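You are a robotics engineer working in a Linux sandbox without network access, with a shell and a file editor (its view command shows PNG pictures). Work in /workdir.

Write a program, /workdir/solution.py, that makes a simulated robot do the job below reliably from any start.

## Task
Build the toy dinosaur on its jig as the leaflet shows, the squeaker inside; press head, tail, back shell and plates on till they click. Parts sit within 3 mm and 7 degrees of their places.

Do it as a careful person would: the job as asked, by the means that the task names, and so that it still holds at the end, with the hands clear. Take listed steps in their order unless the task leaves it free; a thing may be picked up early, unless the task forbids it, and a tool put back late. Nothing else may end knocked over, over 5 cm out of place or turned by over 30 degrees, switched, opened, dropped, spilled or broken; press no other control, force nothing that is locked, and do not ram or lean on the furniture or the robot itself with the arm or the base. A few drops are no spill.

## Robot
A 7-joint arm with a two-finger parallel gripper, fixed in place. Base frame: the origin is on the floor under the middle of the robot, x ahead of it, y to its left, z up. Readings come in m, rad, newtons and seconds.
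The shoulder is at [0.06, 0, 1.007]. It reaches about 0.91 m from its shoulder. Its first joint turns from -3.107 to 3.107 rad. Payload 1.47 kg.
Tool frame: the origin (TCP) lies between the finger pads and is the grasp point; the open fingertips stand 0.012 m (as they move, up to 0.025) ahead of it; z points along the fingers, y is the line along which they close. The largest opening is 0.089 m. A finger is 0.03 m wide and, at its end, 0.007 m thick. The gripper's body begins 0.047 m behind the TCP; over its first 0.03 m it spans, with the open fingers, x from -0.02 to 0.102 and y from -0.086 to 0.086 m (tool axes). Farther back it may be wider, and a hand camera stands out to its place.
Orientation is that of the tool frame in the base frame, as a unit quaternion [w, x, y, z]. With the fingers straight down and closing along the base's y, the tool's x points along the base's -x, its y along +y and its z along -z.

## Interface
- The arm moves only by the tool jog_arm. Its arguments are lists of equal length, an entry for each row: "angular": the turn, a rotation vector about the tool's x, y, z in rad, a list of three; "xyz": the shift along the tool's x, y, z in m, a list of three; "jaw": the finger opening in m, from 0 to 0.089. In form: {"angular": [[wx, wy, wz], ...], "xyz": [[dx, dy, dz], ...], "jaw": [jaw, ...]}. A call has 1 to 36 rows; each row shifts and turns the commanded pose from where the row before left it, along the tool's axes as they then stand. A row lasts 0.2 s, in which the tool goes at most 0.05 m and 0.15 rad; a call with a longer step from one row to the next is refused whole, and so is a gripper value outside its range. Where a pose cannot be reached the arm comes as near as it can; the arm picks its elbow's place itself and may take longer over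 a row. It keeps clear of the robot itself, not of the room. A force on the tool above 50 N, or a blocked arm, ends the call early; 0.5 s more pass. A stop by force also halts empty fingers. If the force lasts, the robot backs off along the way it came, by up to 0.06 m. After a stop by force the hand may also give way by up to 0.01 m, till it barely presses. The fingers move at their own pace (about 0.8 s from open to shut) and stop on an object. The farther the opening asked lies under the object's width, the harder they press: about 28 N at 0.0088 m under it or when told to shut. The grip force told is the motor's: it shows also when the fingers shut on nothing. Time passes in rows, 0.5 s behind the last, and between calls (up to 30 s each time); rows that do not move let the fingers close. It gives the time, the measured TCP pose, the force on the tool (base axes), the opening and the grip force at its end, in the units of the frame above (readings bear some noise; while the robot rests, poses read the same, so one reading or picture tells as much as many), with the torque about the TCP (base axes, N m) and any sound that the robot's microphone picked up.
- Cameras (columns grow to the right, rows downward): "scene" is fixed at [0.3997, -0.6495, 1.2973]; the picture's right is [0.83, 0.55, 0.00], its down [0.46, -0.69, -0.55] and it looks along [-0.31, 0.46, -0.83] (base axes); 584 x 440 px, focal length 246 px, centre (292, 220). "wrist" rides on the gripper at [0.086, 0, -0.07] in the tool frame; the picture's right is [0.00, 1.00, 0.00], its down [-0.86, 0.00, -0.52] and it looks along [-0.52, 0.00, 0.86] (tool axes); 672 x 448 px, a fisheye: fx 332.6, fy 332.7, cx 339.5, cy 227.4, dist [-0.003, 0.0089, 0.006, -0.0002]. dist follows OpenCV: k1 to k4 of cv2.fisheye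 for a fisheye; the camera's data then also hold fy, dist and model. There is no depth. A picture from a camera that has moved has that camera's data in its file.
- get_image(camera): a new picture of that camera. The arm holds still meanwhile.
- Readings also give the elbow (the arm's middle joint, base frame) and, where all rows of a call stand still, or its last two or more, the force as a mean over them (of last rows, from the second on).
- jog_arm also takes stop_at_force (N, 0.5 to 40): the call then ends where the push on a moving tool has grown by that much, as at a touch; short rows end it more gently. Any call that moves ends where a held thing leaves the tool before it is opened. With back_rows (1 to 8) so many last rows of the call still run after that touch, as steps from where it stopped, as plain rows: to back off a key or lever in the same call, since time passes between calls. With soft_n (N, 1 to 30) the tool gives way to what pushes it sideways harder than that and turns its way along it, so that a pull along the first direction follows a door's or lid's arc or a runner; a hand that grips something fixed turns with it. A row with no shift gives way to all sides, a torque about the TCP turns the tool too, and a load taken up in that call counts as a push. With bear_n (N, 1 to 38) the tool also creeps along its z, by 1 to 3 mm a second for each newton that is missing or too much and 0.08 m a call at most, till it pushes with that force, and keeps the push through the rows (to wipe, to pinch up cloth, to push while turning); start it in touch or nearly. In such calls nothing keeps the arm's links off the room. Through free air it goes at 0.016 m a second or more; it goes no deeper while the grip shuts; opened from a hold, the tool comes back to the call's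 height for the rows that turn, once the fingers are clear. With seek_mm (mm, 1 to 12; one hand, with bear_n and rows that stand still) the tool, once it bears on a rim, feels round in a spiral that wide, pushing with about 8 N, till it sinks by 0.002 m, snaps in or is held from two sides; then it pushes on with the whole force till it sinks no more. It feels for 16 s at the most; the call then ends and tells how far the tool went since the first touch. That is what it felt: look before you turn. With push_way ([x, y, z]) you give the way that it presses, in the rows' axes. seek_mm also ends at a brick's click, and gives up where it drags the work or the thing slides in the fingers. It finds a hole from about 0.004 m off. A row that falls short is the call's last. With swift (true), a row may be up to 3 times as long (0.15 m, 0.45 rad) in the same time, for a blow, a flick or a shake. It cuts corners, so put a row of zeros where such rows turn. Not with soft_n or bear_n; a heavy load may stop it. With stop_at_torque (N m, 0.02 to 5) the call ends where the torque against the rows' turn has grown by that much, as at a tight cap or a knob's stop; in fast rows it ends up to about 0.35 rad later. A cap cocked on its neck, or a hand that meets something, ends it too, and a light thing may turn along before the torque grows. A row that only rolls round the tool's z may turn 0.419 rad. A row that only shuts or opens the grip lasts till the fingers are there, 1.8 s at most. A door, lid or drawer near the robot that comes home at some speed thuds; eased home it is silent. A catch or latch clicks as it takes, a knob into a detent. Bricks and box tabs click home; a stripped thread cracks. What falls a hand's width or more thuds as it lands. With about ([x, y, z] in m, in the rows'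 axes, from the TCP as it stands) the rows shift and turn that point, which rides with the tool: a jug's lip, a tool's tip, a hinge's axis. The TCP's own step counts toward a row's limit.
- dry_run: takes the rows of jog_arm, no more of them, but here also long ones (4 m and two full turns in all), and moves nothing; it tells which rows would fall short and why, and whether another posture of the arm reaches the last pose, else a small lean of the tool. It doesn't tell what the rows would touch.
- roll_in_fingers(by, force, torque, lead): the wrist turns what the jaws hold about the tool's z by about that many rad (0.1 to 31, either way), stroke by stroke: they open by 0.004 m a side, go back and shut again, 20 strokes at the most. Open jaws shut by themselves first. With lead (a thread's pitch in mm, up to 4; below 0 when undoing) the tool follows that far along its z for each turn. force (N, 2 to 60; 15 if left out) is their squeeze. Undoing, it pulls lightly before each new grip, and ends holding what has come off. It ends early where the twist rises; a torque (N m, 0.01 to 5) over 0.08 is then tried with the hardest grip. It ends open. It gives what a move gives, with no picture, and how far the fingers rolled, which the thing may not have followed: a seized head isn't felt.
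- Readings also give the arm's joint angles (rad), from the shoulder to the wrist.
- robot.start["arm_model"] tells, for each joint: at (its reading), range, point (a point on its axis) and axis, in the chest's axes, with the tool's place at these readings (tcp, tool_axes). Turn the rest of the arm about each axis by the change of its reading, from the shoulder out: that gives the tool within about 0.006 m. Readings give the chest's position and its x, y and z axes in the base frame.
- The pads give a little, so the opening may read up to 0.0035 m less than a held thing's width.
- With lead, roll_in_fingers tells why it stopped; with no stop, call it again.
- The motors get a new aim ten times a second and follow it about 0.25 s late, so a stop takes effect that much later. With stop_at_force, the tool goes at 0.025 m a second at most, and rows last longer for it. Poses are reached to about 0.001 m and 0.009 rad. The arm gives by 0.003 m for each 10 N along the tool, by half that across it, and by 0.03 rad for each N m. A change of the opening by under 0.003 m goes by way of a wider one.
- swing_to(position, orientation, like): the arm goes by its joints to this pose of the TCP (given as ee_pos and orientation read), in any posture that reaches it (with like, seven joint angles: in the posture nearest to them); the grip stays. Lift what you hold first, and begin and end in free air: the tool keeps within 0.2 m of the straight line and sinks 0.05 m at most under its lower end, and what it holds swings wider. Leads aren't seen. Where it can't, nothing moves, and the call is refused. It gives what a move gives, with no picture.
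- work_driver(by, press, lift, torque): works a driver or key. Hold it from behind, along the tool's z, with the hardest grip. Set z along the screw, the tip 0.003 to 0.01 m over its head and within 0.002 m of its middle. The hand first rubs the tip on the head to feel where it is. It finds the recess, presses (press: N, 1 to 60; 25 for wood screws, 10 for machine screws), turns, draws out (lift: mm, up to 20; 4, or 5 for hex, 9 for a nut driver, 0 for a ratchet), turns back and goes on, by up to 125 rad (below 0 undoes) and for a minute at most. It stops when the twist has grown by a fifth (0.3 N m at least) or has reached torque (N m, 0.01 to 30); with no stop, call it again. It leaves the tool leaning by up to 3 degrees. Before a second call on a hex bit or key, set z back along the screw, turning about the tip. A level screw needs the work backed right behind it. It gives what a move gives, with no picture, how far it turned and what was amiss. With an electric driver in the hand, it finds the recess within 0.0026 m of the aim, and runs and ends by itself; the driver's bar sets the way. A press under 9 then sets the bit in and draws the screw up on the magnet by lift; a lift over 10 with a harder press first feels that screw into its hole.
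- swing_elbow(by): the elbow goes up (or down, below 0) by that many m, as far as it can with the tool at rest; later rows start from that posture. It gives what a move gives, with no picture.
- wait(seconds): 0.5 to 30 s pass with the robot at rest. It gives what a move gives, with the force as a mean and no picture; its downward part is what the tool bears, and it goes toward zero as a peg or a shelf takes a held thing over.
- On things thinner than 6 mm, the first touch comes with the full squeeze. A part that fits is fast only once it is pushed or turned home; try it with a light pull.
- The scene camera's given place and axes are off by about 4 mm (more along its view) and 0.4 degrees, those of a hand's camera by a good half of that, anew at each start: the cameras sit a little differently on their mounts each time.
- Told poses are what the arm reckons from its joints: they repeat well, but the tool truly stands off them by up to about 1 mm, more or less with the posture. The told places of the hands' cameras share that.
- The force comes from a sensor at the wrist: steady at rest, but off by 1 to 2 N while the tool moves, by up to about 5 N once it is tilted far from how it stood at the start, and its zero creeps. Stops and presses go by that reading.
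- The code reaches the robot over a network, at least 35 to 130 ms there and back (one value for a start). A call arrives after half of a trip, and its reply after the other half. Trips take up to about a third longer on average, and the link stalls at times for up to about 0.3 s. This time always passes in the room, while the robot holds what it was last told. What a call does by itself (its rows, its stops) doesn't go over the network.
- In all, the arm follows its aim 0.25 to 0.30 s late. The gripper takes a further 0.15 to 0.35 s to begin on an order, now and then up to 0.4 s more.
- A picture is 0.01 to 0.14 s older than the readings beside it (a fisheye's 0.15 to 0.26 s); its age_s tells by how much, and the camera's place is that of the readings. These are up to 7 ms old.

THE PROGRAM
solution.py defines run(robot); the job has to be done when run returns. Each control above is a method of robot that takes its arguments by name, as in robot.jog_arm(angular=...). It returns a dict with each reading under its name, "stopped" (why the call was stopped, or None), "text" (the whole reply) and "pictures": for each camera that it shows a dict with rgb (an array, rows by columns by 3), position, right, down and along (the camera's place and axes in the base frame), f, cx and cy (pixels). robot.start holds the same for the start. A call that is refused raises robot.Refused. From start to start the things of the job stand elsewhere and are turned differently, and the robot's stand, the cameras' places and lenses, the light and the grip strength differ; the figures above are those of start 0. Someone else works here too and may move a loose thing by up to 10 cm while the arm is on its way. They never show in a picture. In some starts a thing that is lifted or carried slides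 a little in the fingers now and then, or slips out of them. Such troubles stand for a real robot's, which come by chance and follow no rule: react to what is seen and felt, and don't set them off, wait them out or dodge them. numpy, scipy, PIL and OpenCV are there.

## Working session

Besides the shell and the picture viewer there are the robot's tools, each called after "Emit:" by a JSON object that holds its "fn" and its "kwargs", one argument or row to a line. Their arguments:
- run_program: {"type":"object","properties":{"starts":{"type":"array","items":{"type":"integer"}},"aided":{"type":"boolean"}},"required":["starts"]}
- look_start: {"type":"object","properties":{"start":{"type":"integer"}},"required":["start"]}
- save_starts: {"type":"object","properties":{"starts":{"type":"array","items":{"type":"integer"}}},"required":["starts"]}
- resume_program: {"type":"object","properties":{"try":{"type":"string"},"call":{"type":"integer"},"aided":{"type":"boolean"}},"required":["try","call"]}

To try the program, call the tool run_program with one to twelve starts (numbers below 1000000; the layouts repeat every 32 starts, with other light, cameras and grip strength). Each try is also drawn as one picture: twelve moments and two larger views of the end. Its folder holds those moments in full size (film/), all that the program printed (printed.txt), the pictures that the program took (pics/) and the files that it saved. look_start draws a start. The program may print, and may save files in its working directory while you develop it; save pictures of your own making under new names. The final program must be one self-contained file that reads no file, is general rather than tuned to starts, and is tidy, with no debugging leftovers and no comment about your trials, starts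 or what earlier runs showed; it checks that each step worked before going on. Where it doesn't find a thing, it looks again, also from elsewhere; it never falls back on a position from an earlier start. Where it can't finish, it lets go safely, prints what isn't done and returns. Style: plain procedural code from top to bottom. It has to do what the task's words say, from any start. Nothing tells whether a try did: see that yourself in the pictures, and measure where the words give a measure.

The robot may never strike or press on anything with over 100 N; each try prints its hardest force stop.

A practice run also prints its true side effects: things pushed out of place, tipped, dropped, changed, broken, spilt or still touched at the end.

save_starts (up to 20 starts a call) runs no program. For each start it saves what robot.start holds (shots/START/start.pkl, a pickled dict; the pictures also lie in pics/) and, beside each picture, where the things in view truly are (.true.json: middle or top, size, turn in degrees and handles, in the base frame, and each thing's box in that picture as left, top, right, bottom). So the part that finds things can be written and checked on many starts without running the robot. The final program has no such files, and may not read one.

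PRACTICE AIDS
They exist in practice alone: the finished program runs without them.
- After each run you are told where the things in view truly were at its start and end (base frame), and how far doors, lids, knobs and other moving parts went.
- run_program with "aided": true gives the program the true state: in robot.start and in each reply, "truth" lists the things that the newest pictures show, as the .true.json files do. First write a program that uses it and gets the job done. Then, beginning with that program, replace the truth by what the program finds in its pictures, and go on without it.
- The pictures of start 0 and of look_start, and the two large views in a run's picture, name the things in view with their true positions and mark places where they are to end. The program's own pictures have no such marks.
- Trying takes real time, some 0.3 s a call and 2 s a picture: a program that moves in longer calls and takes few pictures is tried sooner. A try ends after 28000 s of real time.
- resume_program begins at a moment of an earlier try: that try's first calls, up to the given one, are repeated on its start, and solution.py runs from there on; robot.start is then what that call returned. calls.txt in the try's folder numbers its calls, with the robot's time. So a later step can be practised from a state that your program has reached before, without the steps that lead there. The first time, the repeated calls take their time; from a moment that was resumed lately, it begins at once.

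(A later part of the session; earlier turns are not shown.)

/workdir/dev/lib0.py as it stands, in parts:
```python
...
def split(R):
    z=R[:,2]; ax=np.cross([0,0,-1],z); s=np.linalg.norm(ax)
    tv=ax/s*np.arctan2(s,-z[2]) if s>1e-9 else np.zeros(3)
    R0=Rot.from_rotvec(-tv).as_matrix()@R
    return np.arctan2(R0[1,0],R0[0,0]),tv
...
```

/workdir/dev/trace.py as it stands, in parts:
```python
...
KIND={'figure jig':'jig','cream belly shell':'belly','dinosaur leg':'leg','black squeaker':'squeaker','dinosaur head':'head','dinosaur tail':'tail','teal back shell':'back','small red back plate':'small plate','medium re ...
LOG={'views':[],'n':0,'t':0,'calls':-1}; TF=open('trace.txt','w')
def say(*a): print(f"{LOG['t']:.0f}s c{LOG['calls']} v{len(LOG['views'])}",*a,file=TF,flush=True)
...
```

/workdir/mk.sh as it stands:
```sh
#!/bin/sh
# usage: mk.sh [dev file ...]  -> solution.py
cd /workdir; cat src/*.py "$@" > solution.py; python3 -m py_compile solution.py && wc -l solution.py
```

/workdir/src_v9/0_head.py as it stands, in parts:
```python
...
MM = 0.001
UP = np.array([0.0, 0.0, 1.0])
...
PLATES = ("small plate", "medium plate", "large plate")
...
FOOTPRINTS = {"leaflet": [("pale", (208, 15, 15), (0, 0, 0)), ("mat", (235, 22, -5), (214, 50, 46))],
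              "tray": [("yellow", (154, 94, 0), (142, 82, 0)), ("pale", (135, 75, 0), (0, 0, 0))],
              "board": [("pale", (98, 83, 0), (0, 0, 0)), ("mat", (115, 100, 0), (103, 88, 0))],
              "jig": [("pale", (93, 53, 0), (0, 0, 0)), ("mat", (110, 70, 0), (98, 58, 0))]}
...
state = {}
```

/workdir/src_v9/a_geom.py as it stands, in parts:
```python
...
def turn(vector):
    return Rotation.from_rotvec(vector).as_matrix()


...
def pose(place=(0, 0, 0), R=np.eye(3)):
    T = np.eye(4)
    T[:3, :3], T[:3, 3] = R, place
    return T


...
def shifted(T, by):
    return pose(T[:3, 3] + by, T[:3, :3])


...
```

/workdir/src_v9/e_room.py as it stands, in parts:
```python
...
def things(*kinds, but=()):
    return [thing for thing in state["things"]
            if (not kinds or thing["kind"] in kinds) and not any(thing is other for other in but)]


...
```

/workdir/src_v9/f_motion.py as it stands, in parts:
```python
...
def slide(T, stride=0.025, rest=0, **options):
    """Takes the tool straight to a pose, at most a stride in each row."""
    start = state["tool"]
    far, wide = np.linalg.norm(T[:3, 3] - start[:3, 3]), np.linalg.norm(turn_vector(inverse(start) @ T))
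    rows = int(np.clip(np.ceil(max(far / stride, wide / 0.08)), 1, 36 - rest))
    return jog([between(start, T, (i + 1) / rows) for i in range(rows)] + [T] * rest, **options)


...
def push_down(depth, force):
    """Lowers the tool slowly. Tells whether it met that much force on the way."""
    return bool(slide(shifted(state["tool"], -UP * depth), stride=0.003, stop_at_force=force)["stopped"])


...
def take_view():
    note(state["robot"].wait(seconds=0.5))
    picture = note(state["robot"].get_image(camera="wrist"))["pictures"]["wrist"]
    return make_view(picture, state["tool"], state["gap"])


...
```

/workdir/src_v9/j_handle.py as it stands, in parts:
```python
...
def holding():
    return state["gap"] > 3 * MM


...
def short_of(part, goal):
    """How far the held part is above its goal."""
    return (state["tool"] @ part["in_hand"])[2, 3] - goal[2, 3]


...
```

```bash
cd /workdir && tail -14 runs/030_start214/trace.txt | cut -c1-160; echo; grep -n -A28 "snap, pop" runs/029_start191/trace.txt | grep -E "HEARD|press|set_in" | cut -c1-160; grep -n "def plan_press" -A40 src/i_plan.py
```

```text
1106s c752 v136 press small plate False 3N:9.8 6N:0.0
1114s c759 v138 sits small plate home [0.2 0.1 1.9] 1.3 cs0.95
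1120s c765 v140 sits back home [-0.9 -0.5  0.9] 0.1 cs0.89
1120s c765 v140 sits small plate home [0.1 0.2 0.3] 0.2 cs0.98
1120s c765 v140 sits medium plate home [-0.1  0.1  1.2] -0.1 cs0.95
1120s c765 v140 sits large plate home [0.3 0.  0.3] -0.1 cs0.93
1120s c765 v140 sits medium plate home [0.2 0.  1. ] -1.0 cs0.96
1120s c765 v140 sits small plate home [ 0.5 -0.1  1. ] 1.4 cs0.95
1130s c771 v140 press small plate False 3N:11.9 6N:0.1
1137s c776 v140 press medium plate False 3N:12.7 6N:0.7
1144s c781 v140 press large plate False 3N:13.7 6N:0.1
1151s c786 v140 press medium plate False 3N:14.2 6N:0.0
1161s c791 v140 press small plate False 3N:7.3 6N:0.3
1166s c793 v140 END cpu 140.654008837 MB 353 [('back', 1), ('small plate', 1)]

118:729s c511 v103 HEARD snap, pop
119-731s c512 v103 set_in ok short -0.9 F[0.1, -0.2, -0.3] 3N:13.5 5N:2.6 8N:0.1
120-744s c521 v103 press large plate False 3N:12.7 6N:0.0
128-788s c555 v110 HEARD snap
129-788s c555 v110 set_in ok short 0.5 F[0.4, 0.0, -0.2] 3N:14.5
130-801s c564 v110 press medium plate False 3N:11.1 6N:-0.1
138-846s c598 v117 HEARD snap
139-846s c598 v117 set_in ok short 1.6 F[0.3, 0.5, -0.1] 3N:13.2
140-858s c607 v117 press small plate False 3N:10.7 6N:0.0
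282:def plan_press(part):
283-    """A stance for pressing on a part's top with the shut fingertips."""
284-    top, where = part["T"] @ pose(UP * SOCKETS[part["kind"]][2] * MM), site(middle_of(part), part, False)
285-    for dearest, least in ((2.5, 0), (4, -MM), (12, -MM)):
286-        for tilt, side in TOUCHES[:7]:
287-            tools = touching(top, tilt, (side, 3 * (part["kind"] in PLATES)))
288-            found = best_stance(tools, state["joints"], dearest, 0, ((0, 0),), least, where, np.zeros((0, 3)))
289-            if found:
290-                return found
291-    return None
```

```bash
cd /workdir && cat > dev/pop.py <<'EOF'


# dev: what pops a catch, and what makes it snap again
_push_in=push_in; NP=[0]
def push_in(part,goal,clicks):
    c0=state['clicks']; r=_push_in(part,goal,clicks)
    if not(r and clicks and part['kind'] in PLATES and state['clicks']>c0): return r
    NP[0]+=1; home=state['tool'].copy(); c1=state['clicks']; seat=goal[:3,3]
    mode=['twist','tiltx','tilty','sidey','sidex'][(NP[0]-1+int(abs(things('jig')[0]['T'][0,3])*1000))%5]
    say('EXP',part['kind'],mode)
    for k in range(1,9):
        if mode in('twist','tiltx','tilty'):
            ax=goal[:3,{'twist':2,'tiltx':0,'tilty':1}[mode]]
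            T=pose(seat,turn(ax*np.radians(2*k)))@pose(-seat)@home
        else: T=shifted(home,goal[:3,1 if mode=='sidey' else 0]*0.0007*k)
        slide(T,stride=0.001,rest=3); say(' step',k,'F',LOG['last']['force'],'M',np.array(LOG['last']['wrist_torque'])*1000)
        if state['clicks']<c1 or np.linalg.norm(LOG['last']['force'])>14: break
    slide(home,stride=0.001,rest=2)
    if state['clicks']<c1:
        push_down(0.006,8); say(' pushed 8N',state['clicks']-c1,LOG['last']['force'])
        for h in (1.5,3,4.5,6,8):
            if state['clicks']>=c1: break
            slide(shifted(home,UP*h*MM),stride=0.001,rest=3); f=LOG['last']['force']
            push_down(0.004+h*MM,5); say(' lifted',h,f,'->',state['clicks']-c1,LOG['last']['force'],'dz %.1f'%((state['tool'][2,3]-home[2,3])*1000))
    else:
        for h in (2,4):
            slide(shifted(home,UP*h*MM),stride=0.001,rest=3); f=LOG['last']['force']
            push_down(0.004+h*MM,5); say(' clicked, lifted',h,f,'->',state['clicks']-c1,LOG['last']['force'],'dz %.1f'%((state['tool'][2,3]-home[2,3])*1000))
    return r
EOF
./mk.sh dev/trace.py dev/pop.py
```

```text
2391 solution.py
```

Emit:
{"fn": "run_program", "kwargs": {
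  "starts": [510,512,514,518],
  "aided": true
}}

```text
start 510: the program ran to its end; ended at 1205 s after 830 calls; force stops 0; side effects: none; picture: runs/048_start510/film.png
truly, at the start (base frame, m): figure jig middle [0.375, -0.074, 0.75], turned 86.0 degrees; cream belly shell middle [0.405, 0.193, 0.763], turned -130.0 degrees; dinosaur leg middle [0.498, -0.519, 0.754], turned 30.0 degrees; dinosaur leg middle [0.452, -0.45, 0.76], turned 175.0 degrees; dinosaur leg middle [0.556, -0.115, 0.754], turned 93.0 degrees; dinosaur leg middle [0.403, -0.21, 0.754], turned -66.0 degrees; black squeaker middle [0.332, -0.361, 0.752], turned -37.0 degrees; dinosaur head middle [0.598, -0.033, 0.755], turned 64.0 degrees; dinosaur tail middle [0.476, 0.071, 0.759], turned -160.0 degrees; teal back shell middle [0.653, 0.243, 0.761], turned 110.0 degrees; small red back plate middle [0.581, -0.201, 0.754], turned 108.0 degrees; medium red back plate middle [0.62, -0.146, 0.758], turned -99.0 degrees; large red back plate middle [0.518, -0.355, 0.769], turned -90.0 degrees; medium red back plate middle [0.436, -0.585, 0.758], turned -137.0 degrees; small red back plate middle [0.477, -0.414, 0.76], turned 104.0 degrees; tray of dinosaur shells middle [0.454, 0.195, 0.747], turned -90.0 degrees
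truly, at the end (base frame, m): figure jig middle [0.375, -0.074, 0.75], turned 86.0 degrees; cream belly shell middle [0.375, -0.074, 0.791], turned 86.0 degrees; dinosaur leg middle [0.388, -0.109, 0.768], turned 68.0 degrees; dinosaur leg middle [0.359, -0.039, 0.768], turned 166.0 degrees; dinosaur leg middle [0.397, -0.042, 0.768], turned -41.0 degrees; dinosaur head middle [0.37, -0.147, 0.809], turned 85.0 degrees; dinosaur tail middle [0.381, 0.001, 0.809], turned 86.0 degrees; teal back shell middle [0.376, -0.075, 0.824], turned 86.0 degrees; small red back plate middle [0.373, -0.119, 0.847], turned -94.0 degrees; medium red back plate middle [0.377, -0.052, 0.853], turned 85.0 degrees; large red back plate middle [0.376, -0.075, 0.856], turned -93.0 degrees; medium red back plate middle [0.374, -0.098, 0.853], turned 84.0 degrees; small red back plate middle [0.379, -0.031, 0.847], turned 86.0 degrees; dinosaur leaflet middle [0.788, -0.131, 0.873], turned -84.0 degrees; tray of dinosaur shells middle [0.454, 0.195, 0.747], turned -90.0 degrees
The large plate has slipped out of the fingers.
All parts are in place, but not every click was heard.

start 512: the program ran to its end; ended at 939 s after 647 calls; force stops 0; side effects: none; picture: runs/048_start512/film.png
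truly, at the start (base frame, m): figure jig middle [0.41, -0.195, 0.75], turned -90.0 degrees; cream belly shell middle [0.378, 0.177, 0.763], turned -81.0 degrees; dinosaur leg middle [0.54, -0.151, 0.754], turned 140.0 degrees; dinosaur leg middle [0.293, -0.297, 0.754], turned -76.0 degrees; dinosaur leg middle [0.583, -0.644, 0.754], turned -153.0 degrees; dinosaur leg middle [0.254, -0.251, 0.754], turned 8.0 degrees; black squeaker middle [0.442, -0.589, 0.752], turned 140.0 degrees; dinosaur head middle [0.291, -0.127, 0.755], turned -153.0 degrees; dinosaur tail middle [0.254, 0.135, 0.755], turned 116.0 degrees; teal back shell middle [0.46, 0.187, 0.765], turned -87.0 degrees; small red back plate middle [0.493, -0.255, 0.754], turned -90.0 degrees; medium red back plate middle [0.492, -0.303, 0.758], turned -144.0 degrees; large red back plate middle [0.468, -0.455, 0.769], turned -90.0 degrees; medium red back plate middle [0.619, -0.431, 0.758], turned -116.0 degrees; small red back plate middle [0.565, -0.57, 0.754], turned -137.0 degrees; dinosaur leaflet middle [0.69, -0.146, 0.873], turned -93.0 degrees
truly, at the end (base frame, m): figure jig middle [0.41, -0.195, 0.75], turned -90.0 degrees; cream belly shell middle [0.409, -0.195, 0.791], turned -90.0 degrees; dinosaur leg middle [0.429, -0.229, 0.768], turned -50.0 degrees; dinosaur leg middle [0.394, -0.161, 0.768], turned -61.0 degrees; dinosaur leg middle [0.391, -0.229, 0.768], turned 30.0 degrees; dinosaur head middle [0.409, -0.122, 0.809], turned -89.0 degrees; dinosaur tail middle [0.409, -0.27, 0.809], turned -90.0 degrees; teal back shell middle [0.409, -0.195, 0.824], turned 90.0 degrees; small red back plate middle [0.409, -0.151, 0.847], turned 91.0 degrees; medium red back plate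 middle [0.409, -0.172, 0.853], turned 90.0 degrees; large red back plate middle [0.409, -0.195, 0.856], turned -90.0 degrees; medium red back plate middle [0.41, -0.218, 0.853], turned -90.0 degrees; small red back plate middle [0.41, -0.239, 0.847], turned -88.0 degrees; dinosaur leaflet middle [0.69, -0.146, 0.873], turned -93.0 degrees
The dinosaur is built.

start 514: the program ran to its end; ended at 922 s after 643 calls; force stops 0; side effects: none; picture: runs/048_start514/film.png
truly, at the start (base frame, m): figure jig middle [0.46, -0.045, 0.75], turned -90.0 degrees; cream belly shell middle [0.437, 0.279, 0.763], turned 161.0 degrees; dinosaur leg middle [0.547, 0.022, 0.754], turned -151.0 degrees; dinosaur leg middle [0.352, -0.128, 0.754], turned -90.0 degrees; dinosaur leg middle [0.63, -0.508, 0.754], turned -161.0 degrees; dinosaur leg middle [0.557, -0.282, 0.757], turned 141.0 degrees; black squeaker middle [0.63, -0.23, 0.752], turned 173.0 degrees; dinosaur head middle [0.333, -0.017, 0.755], turned 65.0 degrees; dinosaur tail middle [0.623, 0.354, 0.755], turned -37.0 degrees; teal back shell middle [0.31, 0.127, 0.761], turned -54.0 degrees; small red back plate middle [0.429, -0.236, 0.76], turned -177.0 degrees; medium red back plate middle [0.572, -0.091, 0.758], turned 145.0 degrees; large red back plate middle [0.518, -0.305, 0.769], turned -90.0 degrees; medium red back plate middle [0.542, -0.376, 0.764], turned -54.0 degrees; small red back plate middle [0.561, -0.521, 0.754], turned -35.0 degrees; tray of dinosaur shells middle [0.46, 0.245, 0.747], turned -90.0 degrees
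truly, at the end (base frame, m): figure jig middle [0.46, -0.045, 0.75], turned -90.0 degrees; cream belly shell middle [0.46, -0.045, 0.791], turned -90.0 degrees; dinosaur leg middle [0.441, -0.079, 0.768], turned -80.0 degrees; dinosaur leg middle [0.444, -0.011, 0.768], turned 174.0 degrees; dinosaur head middle [0.459, 0.028, 0.809], turned -90.0 degrees; dinosaur tail middle [0.459, -0.12, 0.809], turned -90.0 degrees; teal back shell middle [0.46, -0.044, 0.824], turned 90.0 degrees; small red back plate middle [0.46, 0.0, 0.847], turned 89.0 degrees; medium red back plate middle [0.46, -0.067, 0.853], turned 89.0 degrees; large red back plate middle [0.46, -0.044, 0.856], turned -91.0 degrees; medium red back plate middle [0.46, -0.021, 0.853], turned -91.0 degrees; small red back plate middle [0.46, -0.088, 0.847], turned 90.0 degrees; dinosaur leaflet middle [0.774, -0.036, 0.873], turned -92.0 degrees; white parts board middle [0.46, -0.305, 0.749], turned -90.0 degrees
The dinosaur is built.

start 518: the program ran to its end; ended at 1414 s after 916 calls; force stops 0; side effects: none; picture: runs/048_start518/film.png
truly, at the start (base frame, m): figure jig middle [0.502, -0.045, 0.75], turned -172.0 degrees; cream belly shell middle [0.351, 0.291, 0.762], turned -110.0 degrees; dinosaur leg middle [0.334, -0.46, 0.754], turned 145.0 degrees; dinosaur leg middle [0.587, -0.4, 0.754], turned -59.0 degrees; dinosaur leg middle [0.487, -0.177, 0.754], turned 18.0 degrees; dinosaur leg middle [0.572, -0.346, 0.754], turned -27.0 degrees; black squeaker middle [0.478, -0.306, 0.758], turned -170.0 degrees; dinosaur head middle [0.32, -0.171, 0.755], turned 134.0 degrees; dinosaur tail middle [0.313, 0.135, 0.755], turned -70.0 degrees; teal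 back shell middle [0.614, 0.231, 0.761], turned 96.0 degrees; small red back plate middle [0.423, -0.203, 0.754], turned 104.0 degrees; medium red back plate middle [0.323, -0.28, 0.758], turned -128.0 degrees; large red back plate middle [0.518, -0.355, 0.769], turned -90.0 degrees; small red back plate middle [0.512, -0.537, 0.754], turned 25.0 degrees; tray of dinosaur shells middle [0.46, 0.195, 0.747], turned -90.0 degrees
truly, at the end (base frame, m): figure jig middle [0.502, -0.045, 0.75], turned -171.0 degrees; cream belly shell middle [0.501, -0.045, 0.791], turned -172.0 degrees; dinosaur leg middle [0.465, -0.031, 0.768], turned 31.0 degrees; dinosaur head middle [0.573, -0.035, 0.809], turned -172.0 degrees; dinosaur tail middle [0.427, -0.057, 0.809], turned -171.0 degrees; teal back shell middle [0.501, -0.045, 0.824], turned 8.0 degrees; small red back plate middle [0.458, -0.052, 0.847], turned -171.0 degrees; medium red back plate middle [0.479, -0.049, 0.853], turned 9.0 degrees; large red back plate middle [0.501, -0.045, 0.856], turned 8.0 degrees; medium red back plate middle [0.524, -0.042, 0.853], turned -172.0 degrees; small red back plate middle [0.545, -0.039, 0.847], turned -173.0 degrees; tray of dinosaur shells middle [0.46, 0.195, 0.747], turned -90.0 degrees; dinosaur leaflet middle [0.808, -0.126, 0.873], turned -80.0 degrees
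The medium plate has slipped out of the fingers.
The medium plate has slipped out of the fingers.
The dinosaur is built.
```

```bash
cd /workdir && cp solution_clean_v9.py solution.py; for s in 510 512 514 518; do echo == $s; sed -n '/EXP/,$p' runs/048_start$s/trace.txt | grep -E "EXP|HEARD|pushed|lifted|press|step [148]|away|LOST|near" | cut -c1-140; done
```

```text
== 510
616s c433 v88 EXP small plate sidey
617s c434 v88  step 1 F [1.3, 1.5, 1.8] M [  0.  50. -10.]
622s c437 v88  step 4 F [-2.3, 1.0, 3.7] M [-40. 230. -80.]
628s c441 v88  step 8 F [-4.4, 3.6, 8.5] M [  40.  350. -100.]
634s c444 v88  clicked, lifted 2 [3.1, 1.3, 3.4] -> 0 [2.1, 1.4, 1.8] dz -0.1
637s c446 v88  clicked, lifted 4 [0.9, 0.0, -0.3] -> 0 [0.9, 0.9, 1.8] dz 0.4
687s c482 v95 HEARD snap
687s c482 v95 EXP medium plate sidex
688s c483 v95  step 1 F [0.7, 0.6, 1.1] M [-70. 130. -10.]
693s c486 v95  step 4 F [0.9, -2.5, 0.6] M [-280.  120.  -20.]
700s c490 v95  step 8 F [-0.2, -3.8, 6.0] M [-360.  190.  -10.]
705s c493 v95  clicked, lifted 2 [2.0, 2.7, 2.7] -> 0 [2.2, 2.1, 1.3] dz 0.2
708s c495 v95  clicked, lifted 4 [0.2, 1.0, -0.9] -> 0 [0.4, 1.7, 0.2] dz 0.6
781s c545 v106 give_up LOST large plate
926s c643 v126 HEARD snap
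926s c643 v126 EXP large plate tiltx
928s c644 v126  step 1 F [2.3, 0.7, 1.3] M [-120. -140.   30.]
932s c647 v126  step 4 F [3.7, 1.3, 7.9] M [ -50. -400.   20.]
938s c650 v126 HEARD pop
942s c652 v126  pushed 8N -1 [1.0, 1.1, 2.2]
945s c654 v126  lifted 1.5 [-0.1, 0.6, -0.4] -> -1 [-0.6, 0.7, 0.8] dz -1.3
949s c656 v126  lifted 3 [0.5, 0.6, -0.2] -> -1 [0.2, 0.7, 0.9] dz -1.4
953s c658 v126  lifted 4.5 [0.3, 0.5, -0.3] -> -1 [0.3, 0.8, 1.3] dz -1.2
958s c660 v126  lifted 6 [0.2, 0.1, -0.2] -> -1 [0.7, 0.8, 1.2] dz -1.4
963s c662 v126  lifted 8 [0.4, 0.5, 0.0] -> -1 [0.0, 0.9, 0.9] dz -1.2
979s c674 v126 press large plate False 3N:11.6 6N:0.0 9N:-0.2 12N:0.1 16N:0.1
1029s c709 v133 HEARD snap
1029s c709 v133 EXP medium plate sidey
1031s c710 v133  step 1 F [0.0, 0.7, 0.8] M [-130.  110.   10.]
1035s c713 v133  step 4 F [1.7, 0.2, 0.5] M [-160.  -10.  -20.]
1041s c717 v133  step 8 F [3.7, 0.9, 5.9] M [  30. -120.  -60.]
1046s c720 v133  clicked, lifted 2 [-0.2, 1.1, 1.4] -> 0 [0.0, 0.5, 0.6] dz -0.2
1050s c722 v133  clicked, lifted 4 [-0.2, 0.8, -0.2] -> 0 [-0.1, 1.0, 0.8] dz -0.1
1066s c731 v133 press medium plate False 3N:10.5 6N:0.1
1111s c764 v140 HEARD snap
1111s c764 v140 EXP small plate sidex
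1112s c765 v140  step 1 F [0.4, 0.3, 0.7] M [-10.  50. -30.]
1117s c768 v140  step 4 F [-0.8, -1.9, 2.8] M [-70. 140.  20.]
1124s c772 v140  step 8 F [-1.6, -8.6, 8.2] M [-310.  140.  -10.]
1129s c775 v140  clicked, lifted 2 [0.4, 0.8, 5.3] -> 0 [0.4, -0.4, 1.1] dz -0.2
1133s c777 v140  clicked, lifted 4 [0.9, 0.9, -0.5] -> 0 [0.2, 0.7, 1.2] dz 0.1
1144s c786 v140 press small plate False 3N:10.0 6N:0.3
1169s c805 v144 press small plate False 3N:10.5 6N:0.1
1175s c810 v144 press medium plate False 3N:10.7 6N:0.0
1188s c818 v144 press large plate False 3N:10.4 6N:0.1 9N:0.0 12N:0.0 16N:0.1
1195s c823 v144 press medium plate False 3N:10.9 6N:0.0
1201s c828 v144 press small plate False 3N:11.1 6N:0.0
== 512
603s c412 v81 EXP small plate tiltx
605s c413 v81  step 1 F [-0.5, 0.4, 0.3] M [ 50. 120.  20.]
610s c416 v81  step 4 F [0.5, 0.5, 2.6] M [30. 90.  0.]
614s c419 v81 HEARD pop
617s c420 v81 HEARD snap
620s c422 v81  clicked, lifted 2 [0.0, 0.0, 1.3] -> 0 [0.0, 0.0, 0.8] dz -0.2
624s c424 v81  clicked, lifted 4 [0.3, 0.3, -1.2] -> 0 [0.0, -0.1, 0.5] dz -0.2
673s c462 v88 HEARD snap
673s c462 v88 EXP medium plate tiltx
675s c463 v88  step 1 F [0.1, -0.8, 1.5] M [ 30. 200.  30.]
680s c466 v88  step 4 F [-0.9, 0.6, 6.5] M [ 50. 370.  20.]
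687s c470 v88  step 8 F [-0.8, -0.4, 12.3] M [-60. 360.  60.]
693s c473 v88  clicked, lifted 2 [0.8, -2.8, 2.8] -> 0 [0.6, -1.4, 1.0] dz -1.3
697s c475 v88  clicked, lifted 4 [0.5, 0.2, -1.1] -> 0 [0.3, -1.5, 0.5] dz -1.2
745s c511 v95 HEARD snap
745s c511 v95 EXP large plate tilty
746s c512 v95  step 1 F [0.2, -1.1, 0.4] M [-260.  150.  -10.]
751s c515 v95  step 4 F [0.0, 0.1, 3.5] M [-210.  110.    0.]
758s c519 v95  step 8 F [-1.0, 3.1, 9.6] M [-100.  170.    0.]
764s c522 v95  clicked, lifted 2 [0.6, 0.3, -1.1] -> 0 [0.6, -0.3, 0.6] dz -1.4
768s c524 v95  clicked, lifted 4 [0.8, -0.1, -1.4] -> 0 [0.2, 0.2, 0.5] dz -1.5
818s c561 v102 HEARD snap
818s c561 v102 EXP medium plate sidey
820s c562 v102  step 1 F [0.7, -0.2, 0.2] M [ 40. 120.   0.]
824s c565 v102  step 4 F [-1.7, -0.2, 3.1] M [ 10. 310. -20.]
830s c569 v102  step 8 F [-3.7, -0.9, 8.9] M [-70. 400. -30.]
835s c572 v102  clicked, lifted 2 [1.9, -1.0, 2.8] -> 0 [2.0, -0.4, 0.5] dz -0.1
839s c574 v102  clicked, lifted 4 [0.6, 0.1, -1.3] -> 0 [0.6, -0.1, 0.6] dz -0.3
894s c611 v109 HEARD snap
894s c611 v109 EXP small plate sidex
895s c612 v109  step 1 F [1.9, 0.4, -0.1] M [-10.  20.  30.]
900s c615 v109  step 4 F [0.9, 4.4, 2.1] M [120. 150.   0.]
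910s c621 v109  clicked, lifted 2 [2.7, 4.1, 5.6] -> 0 [2.2, 1.8, 1.7] dz 0.7
913s c623 v109  clicked, lifted 4 [1.4, -0.5, -1.0] -> 0 [2.0, 0.8, 0.9] dz 0.1
930s c639 v113 sits small plate near [-2.8 -0.8  1.1] 1.3 cs0.90
== 514
587s c413 v81 EXP small plate twist
588s c414 v81  step 1 F [0.0, -1.5, 1.0] M [ -90.   20. -110.]
592s c417 v81  step 4 F [0.0, -1.0, 4.5] M [  40.   10. -380.]
598s c421 v81  step 8 F [-0.7, -3.2, 7.0] M [ -60.   20. -380.]
603s c424 v81  clicked, lifted 2 [1.0, -1.0, 2.8] -> 0 [0.8, -0.2, 0.8] dz -0.7
607s c426 v81  clicked, lifted 4 [-0.3, 0.4, -1.2] -> 0 [-0.2, 0.6, -0.1] dz -0.9
652s c463 v88 HEARD snap
652s c463 v88 EXP medium plate tiltx
654s c464 v88  step 1 F [-0.7, -0.4, 1.2] M [-70. 150.   0.]
659s c467 v88  step 4 F [-2.4, 0.8, 4.8] M [-90. 370. -20.]
666s c471 v88  step 8 F [-2.7, 0.1, 10.7] M [-70. 430.  20.]
672s c474 v88  clicked, lifted 2 [1.4, -1.1, 2.1] -> 0 [0.6, -0.1, 0.5] dz -1.6
676s c476 v88  clicked, lifted 4 [0.3, 0.5, -1.4] -> 0 [-0.2, 0.4, -0.1] dz -1.4
729s c513 v95 HEARD snap
729s c513 v95 EXP large plate tilty
731s c514 v95  step 1 F [0.5, -0.6, 0.6] M [-210.   10.    0.]
736s c517 v95  step 4 F [0.0, 0.5, 3.1] M [-230.   80.  -40.]
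742s c521 v95  step 8 F [0.3, 3.0, 7.7] M [-70.  40. -10.]
750s c524 v95  clicked, lifted 2 [0.4, 0.0, -1.7] -> 0 [0.0, 0.1, -0.1] dz -2.1
754s c526 v95  clicked, lifted 4 [0.4, 0.4, -1.7] -> 0 [-0.4, -0.3, 2.7] dz -2.1
805s c562 v102 HEARD snap
805s c562 v102 EXP medium plate sidey
806s c563 v102  step 1 F [0.0, 0.4, 0.2] M [  0.  10. -30.]
811s c566 v102  step 4 F [-1.7, 0.1, 2.5] M [  0. 190. -90.]
817s c570 v102  step 8 F [-4.0, -0.8, 9.1] M [-130.  330.  -90.]
823s c573 v102  clicked, lifted 2 [0.9, -0.3, 3.6] -> 0 [0.8, 0.0, 0.1] dz -0.1
826s c575 v102  clicked, lifted 4 [0.5, 0.3, -1.6] -> 0 [1.4, -0.6, 0.4] dz -0.1
879s c613 v109 HEARD snap
879s c613 v109 EXP small plate sidex
880s c614 v109  step 1 F [0.3, -0.2, 0.3] M [ 30.  70. -30.]
885s c617 v109  step 4 F [0.4, 2.9, 0.8] M [130.  40. -30.]
892s c621 v109  step 8 F [-0.3, 10.0, 8.6] M [190. 100. -60.]
897s c624 v109  clicked, lifted 2 [1.9, 1.7, 4.4] -> 0 [1.5, 1.2, 1.0] dz -0.1
901s c626 v109  clicked, lifted 4 [0.5, -0.3, -1.4] -> 0 [1.3, -1.3, 0.4] dz -0.4
== 518
576s c403 v81 EXP small plate tiltx
577s c404 v81  step 1 F [0.0, -0.3, -0.7] M [-100.  -60.  -40.]
582s c407 v81  step 4 F [-0.9, -0.3, 4.4] M [-90. -40. -30.]
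589s c411 v81 HEARD pop
589s c411 v81  step 8 F [-2.2, 0.7, 12.7] M [ -50. -140.  -30.]
593s c413 v81  pushed 8N -1 [1.3, 0.0, 0.1]
596s c415 v81  lifted 1.5 [0.7, -0.2, -1.4] -> -1 [0.6, -0.4, -0.2] dz -1.4
600s c417 v81  lifted 3 [0.3, 0.2, -1.2] -> -1 [-0.2, 0.4, 0.1] dz -1.6
604s c419 v81  lifted 4.5 [-0.3, 0.2, -1.2] -> -1 [-0.2, 0.2, 1.2] dz -0.6
608s c421 v81  lifted 6 [-0.2, 0.3, -1.2] -> -1 [-0.1, 0.2, -0.2] dz -1.1
613s c423 v81  lifted 8 [-0.1, 0.4, -1.2] -> -1 [-1.8, 0.5, 3.7] dz -1.5
625s c432 v81 press small plate False 3N:12.0 6N:0.0
663s c458 v86 HEARD thud
664s c459 v86 give_up LOST medium plate
719s c494 v95 press small plate False 3N:11.6 6N:0.0
744s c498 v95 HEARD snap
976s c614 v114 HEARD snap
976s c614 v114 EXP medium plate tilty
977s c615 v114  step 1 F [-0.9, 0.4, 2.6] M [ -40. -120.   40.]
981s c617 v114 HEARD pop
983s c618 v114 HEARD snap
986s c620 v114  clicked, lifted 2 [-1.9, 0.3, 5.2] -> 0 [-0.8, 0.4, 1.2] dz 0.2
989s c622 v114  clicked, lifted 4 [-0.1, 0.4, -1.1] -> 0 [-0.3, 0.5, 0.0] dz 0.1
1040s c658 v121 HEARD snap
1040s c658 v121 EXP large plate sidey
1042s c659 v121  step 1 F [-0.2, 0.4, 0.0] M [30. 20. 30.]
1046s c662 v121  step 4 F [-0.8, -2.2, 2.6] M [-160.   60.   50.]
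1052s c666 v121  step 8 F [-2.9, -3.4, 7.7] M [-280.  170.   90.]
1057s c669 v121  clicked, lifted 2 [-1.0, -0.9, 3.6] -> 0 [-0.7, -0.5, 0.8] dz -0.2
1061s c671 v121  clicked, lifted 4 [0.1, 0.3, -1.8] -> 0 [-0.8, 0.4, -0.5] dz -0.1
1102s c700 v126 give_up LOST medium plate
1297s c835 v153 HEARD snap
1297s c835 v153 EXP medium plate sidex
1298s c836 v153  step 1 F [-0.1, 0.2, -0.2] M [-40. -40.  20.]
1303s c839 v153  step 4 F [-2.2, 0.4, 0.6] M [-90. 240.  30.]
1309s c843 v153  step 8 F [-2.8, 0.3, 3.9] M [-90. 200.  30.]
1314s c846 v153  clicked, lifted 2 [1.4, 1.2, -0.3] -> 0 [0.1, 1.0, -0.1] dz -0.5
1318s c848 v153  clicked, lifted 4 [0.2, 0.8, -1.8] -> 0 [0.0, 0.4, 0.0] dz -0.3
1373s c886 v160 HEARD snap
1373s c886 v160 EXP small plate sidey
1374s c887 v160  step 1 F [2.2, -0.1, 0.9] M [-130. -100.   50.]
1379s c890 v160  step 4 F [1.1, -1.3, 2.4] M [-160.  -20.   80.]
1385s c894 v160  step 8 F [2.0, -2.0, 6.2] M [-220.   70.   90.]
1390s c897 v160  clicked, lifted 2 [3.3, 1.1, 2.0] -> 0 [1.8, 1.4, 0.4] dz -0.4
1394s c899 v160  clicked, lifted 4 [0.3, 0.3, -2.0] -> 0 [0.2, 0.7, 0.3] dz -0.4
```

```bash
cd /workdir && sed -n '/^625s/,/^976s/p' runs/048_start518/trace.txt | cut -c1-190; sed -n 492,502p runs/048_start518/calls.txt; grep -h "press back" runs/04[345]*/trace.txt | awk '{print $6,$NF}' | sed 's/:.*//' | sort | uniq -c;  grep -h "set_in" -B1 runs/04[45]*/trace.txt | grep -c snap
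```

```text
625s c432 v81 press small plate False 3N:12.0 6N:0.0
633s c439 v83 sits small plate home [0.3 0.2 0.5] 1.4 cs0.97
641s c445 v85 inspect medium [ 320.2 -279.3  758. ] r0.07 -> medium plate [ 321.6 -279.   758. ] q0.81 L0 h52 views 2 truth [-1.4  1.   0. ] L0
641s c445 v85 plan_step medium plate c1.7(p0.1 q0.2) y0 s-8 d7 t0/0 m7
654s c452 v86 come_down floor 0.0 miss [-0.6 -0.4 -0.4]
658s c455 v86 pick_up True gap 10.0/10.0
663s c458 v86 HEARD thud
663s c458 v86 STOPPED the held thing left the tool; the commanded pose is now the measured one
663s c458 v86 travel FAILED miss 1.3 goal [487.2 -46.6 931.5] j [-0.1 -0.1  0.   2.2  0.   1.  -0.3] at [-0.2 -0.1  0.1  2.2  0.   1.  -0.3]
664s c459 v86 give_up LOST medium plate
672s c466 v88 after_fall medium plate [435.5 -93.7 757.4] q0.66 L90 h128 UNSURE truth [-2.5 -0.7 -1.6] L90
688s c475 v91 inspect medium [478.6 -47.5 754.9] r0.16 -> medium plate [436.3 -93.4 757.4] q0.64 L90 h128 views 3 truth [-1.7 -0.4 -1.6] L90
703s c482 v93 inspect medium [436.3 -93.4 757.4] r0.07 -> medium plate [436.8 -93.  757.4] q0.71 L90 h128 views 2 truth [-1.2 -0.  -1.6] L90
711s c488 v95 sits back home [-0.  -0.3  0.5] 0.1 cs0.61
711s c488 v95 sits small plate home [-0.2  0.4  0.8] 0.8 cs0.98
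719s c494 v95 press small plate False 3N:11.6 6N:0.0
719s c494 v95 plan_step medium plate NONE
719s c494 v95 plan_drag [ -6.9 -12.    0. ] tilt 0 c1.9
744s c498 v95 HEARD snap
748s c500 v95 stroke_over  3N:3.0 moved 13 F[1.0, 1.8, 3.3]
760s c510 v97 inspect medium [436.8 -93.  757.4] r0.07 -> medium plate [ 431.7 -102.   759.6] q0.81 L90 h128 views 2 truth [-1.3  1.   0.6] L90
768s c516 v99 sits back home [ 0.1 -0.4  0.6] 0.1 cs0.57
768s c516 v99 sits small plate home [-0.1  0.4  0.4] -0.2 cs0.96
768s c516 v99 plan_step medium plate STAGE-lying c27.4(p7.4 q0.5) y6 s12 d3 t0/0 m7
768s c516 v99 plan_drag [-12.   -6.9   0. ] tilt 0 c0.0
804s c523 v99 stroke_over  3N:6.5 moved 13 F[1.4, 1.1, 3.0]
817s c533 v101 inspect medium [ 431.7 -102.   759.6] r0.07 -> medium plate [ 420.9 -109.   758.7] q0.79 L91 h128 views 2 truth [-1.1  1.  -0.3] L90
825s c539 v103 sits back home [ 0.1 -0.3  0.5] 0.1 cs0.59
825s c539 v103 sits small plate home [0.3 0.3 0.7] 0.9 cs0.96
825s c539 v103 plan_step medium plate STAGE-lying c26.5(p5.3 q1.4) y6 s12 d3 t32/30 m7
825s c539 v103 plan_drag [ -0.  -34.5   0. ] tilt 0 c0.0
862s c546 v103 stroke_over  3N:6.2 moved 34 F[1.0, 1.9, 4.5]
874s c555 v105 inspect medium [ 420.9 -109.   758.7] r0.07 -> medium plate [ 423.2 -127.6  748.7] q0.85 L76 h31 views 2 truth [-0.8  0.4 -0.3] L76
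883s c561 v107 sits back home [ 0.2 -0.2  0.8] -0.1 cs0.64
883s c561 v107 sits small plate home [0.5 0.2 0.3] 0.3 cs0.93
883s c561 v107 plan_step medium plate STAGE-edge c18.2(p7.4 q0.1) y0 s-12 d5 t2/1 m7
905s c569 v108 come_down floor 0.0 miss [-0.6  0.   0.7]
909s c572 v108 pick_up True gap 10.3/10.0
913s c575 v109 aim hand q0.66 [ 0.1 -0.7  0.7] [-0.3 -1.2  1.5] truth [-1.8  0.8 -1.6] L77 goal [0. 0. 0.]
930s c588 v111 inspect medium [ 507.5 -177.5  748.7] r0.07 -> medium plate [ 509.4 -177.5  748.7] q0.84 L76 h160 views 2 truth [-0.6  0.5 -0.3] L76
930s c588 v111 plan_step medium plate c9.2(p4.5 q1.8) y0 s-12 d5 t62/15 m7
956s c598 v112 come_down floor 0.0 miss [-0.3 -0.2 -0.5]
959s c601 v112 pick_up True gap 10.3/10.0
968s c608 v113 aim hand q0.58 [ 0.7 -0.8  1.6] [-1.8 -0.3  0.8] truth [-0.8  0.6  0.5] L4 goal [ 0.2 -0.3  0.2]
972s c612 v114 aim hand q0.61 [-0.  -0.1  0.1] [-0.6  0.   0. ] truth [-0.8  0.3 -0.3] L1 goal [ 0.5 -0.2 -0. ]
976s c614 v114 HEARD snap
492 717.1 s jog_arm
493 718.2 s jog_arm
494 719.0 s jog_arm
495 737.4 s swing_to
496 738.5 s swing_to
497 742.5 s jog_arm
498 743.7 s jog_arm
499 746.7 s jog_arm
500 747.7 s jog_arm
501 749.5 s jog_arm
502 750.6 s jog_arm
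143
```

```bash
cd /workdir && cat > dev/pop2.py <<'EOF'


# dev: askew insertions
_push_in=push_in; DONE=[]; POPS=[0]; LIMIT=1250
_note=note
def note(reply):
    POPS[0]+=str(reply.get('heard')).count('pop'); return _note(reply)
def heights():
    take_view(); return ' '.join(f"{KIND[x['name']].split()[0]}:{x['centre'][2]*1000:.1f}" for x in LOG['last'].get('truth') or [] if x['centre'][2]>0.78 and KIND[x['name']] not in FOOTPRINTS)
RG=[]
def push_in(part,goal,clicks):
    if not(clicks and part['kind'] in PLATES) or any(part is d for d in DONE): return _push_in(part,goal,clicks)
    if not RG: RG.append(np.random.default_rng(int(abs(things('jig')[0]['T'][0,3])*1e6)))
    g=RG[0]; DONE.append(part); seat=goal[:3,3]; start=state['tool'].copy()
    tip=(state['tool']@part['in_hand'])[:3,3]
    a=np.radians([g.choice([-1,1])*g.uniform(3,8),g.uniform(-4,4),g.uniform(-5,5)])
    R=turn(goal[:3,:3]@a)
    slide(pose(tip,R)@pose(-tip)@start,stride=0.002,rest=1)
    c0,p0=state['clicks'],POPS[0]; r=_push_in(part,goal,clicks)
    say('EXP',part['kind'],np.degrees(a),'ok',r,'net',state['clicks']-c0,'pops',POPS[0]-p0,'short %.1f'%(short_of(part,goal)*1000),LOG['push'])
    if r and POPS[0]>p0 and state['clicks']<=c0 and holding():
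        home=state['tool'].copy(); say(' at home',heights())
        for h in (4,8,12):
            slide(shifted(home,UP*h*MM),stride=0.002,rest=1); hs=heights()
            tip=(state['tool']@part['in_hand'])[:3,3]
            if h==4: slide(pose(tip,R.T)@pose(-tip)@state['tool'],stride=0.002,rest=1); home=shifted(state['tool'],-UP*h*MM)
            push_down(0.004+h*MM,5); say(' lifted',h,hs,'-> net',state['clicks']-c0,'dz %.1f'%((state['tool'][2,3]-home[2,3])*1000))
            if state['clicks']>c0: break
    return r
EOF
./mk.sh dev/trace.py dev/pop2.py
```

```text
2391 solution.py
```

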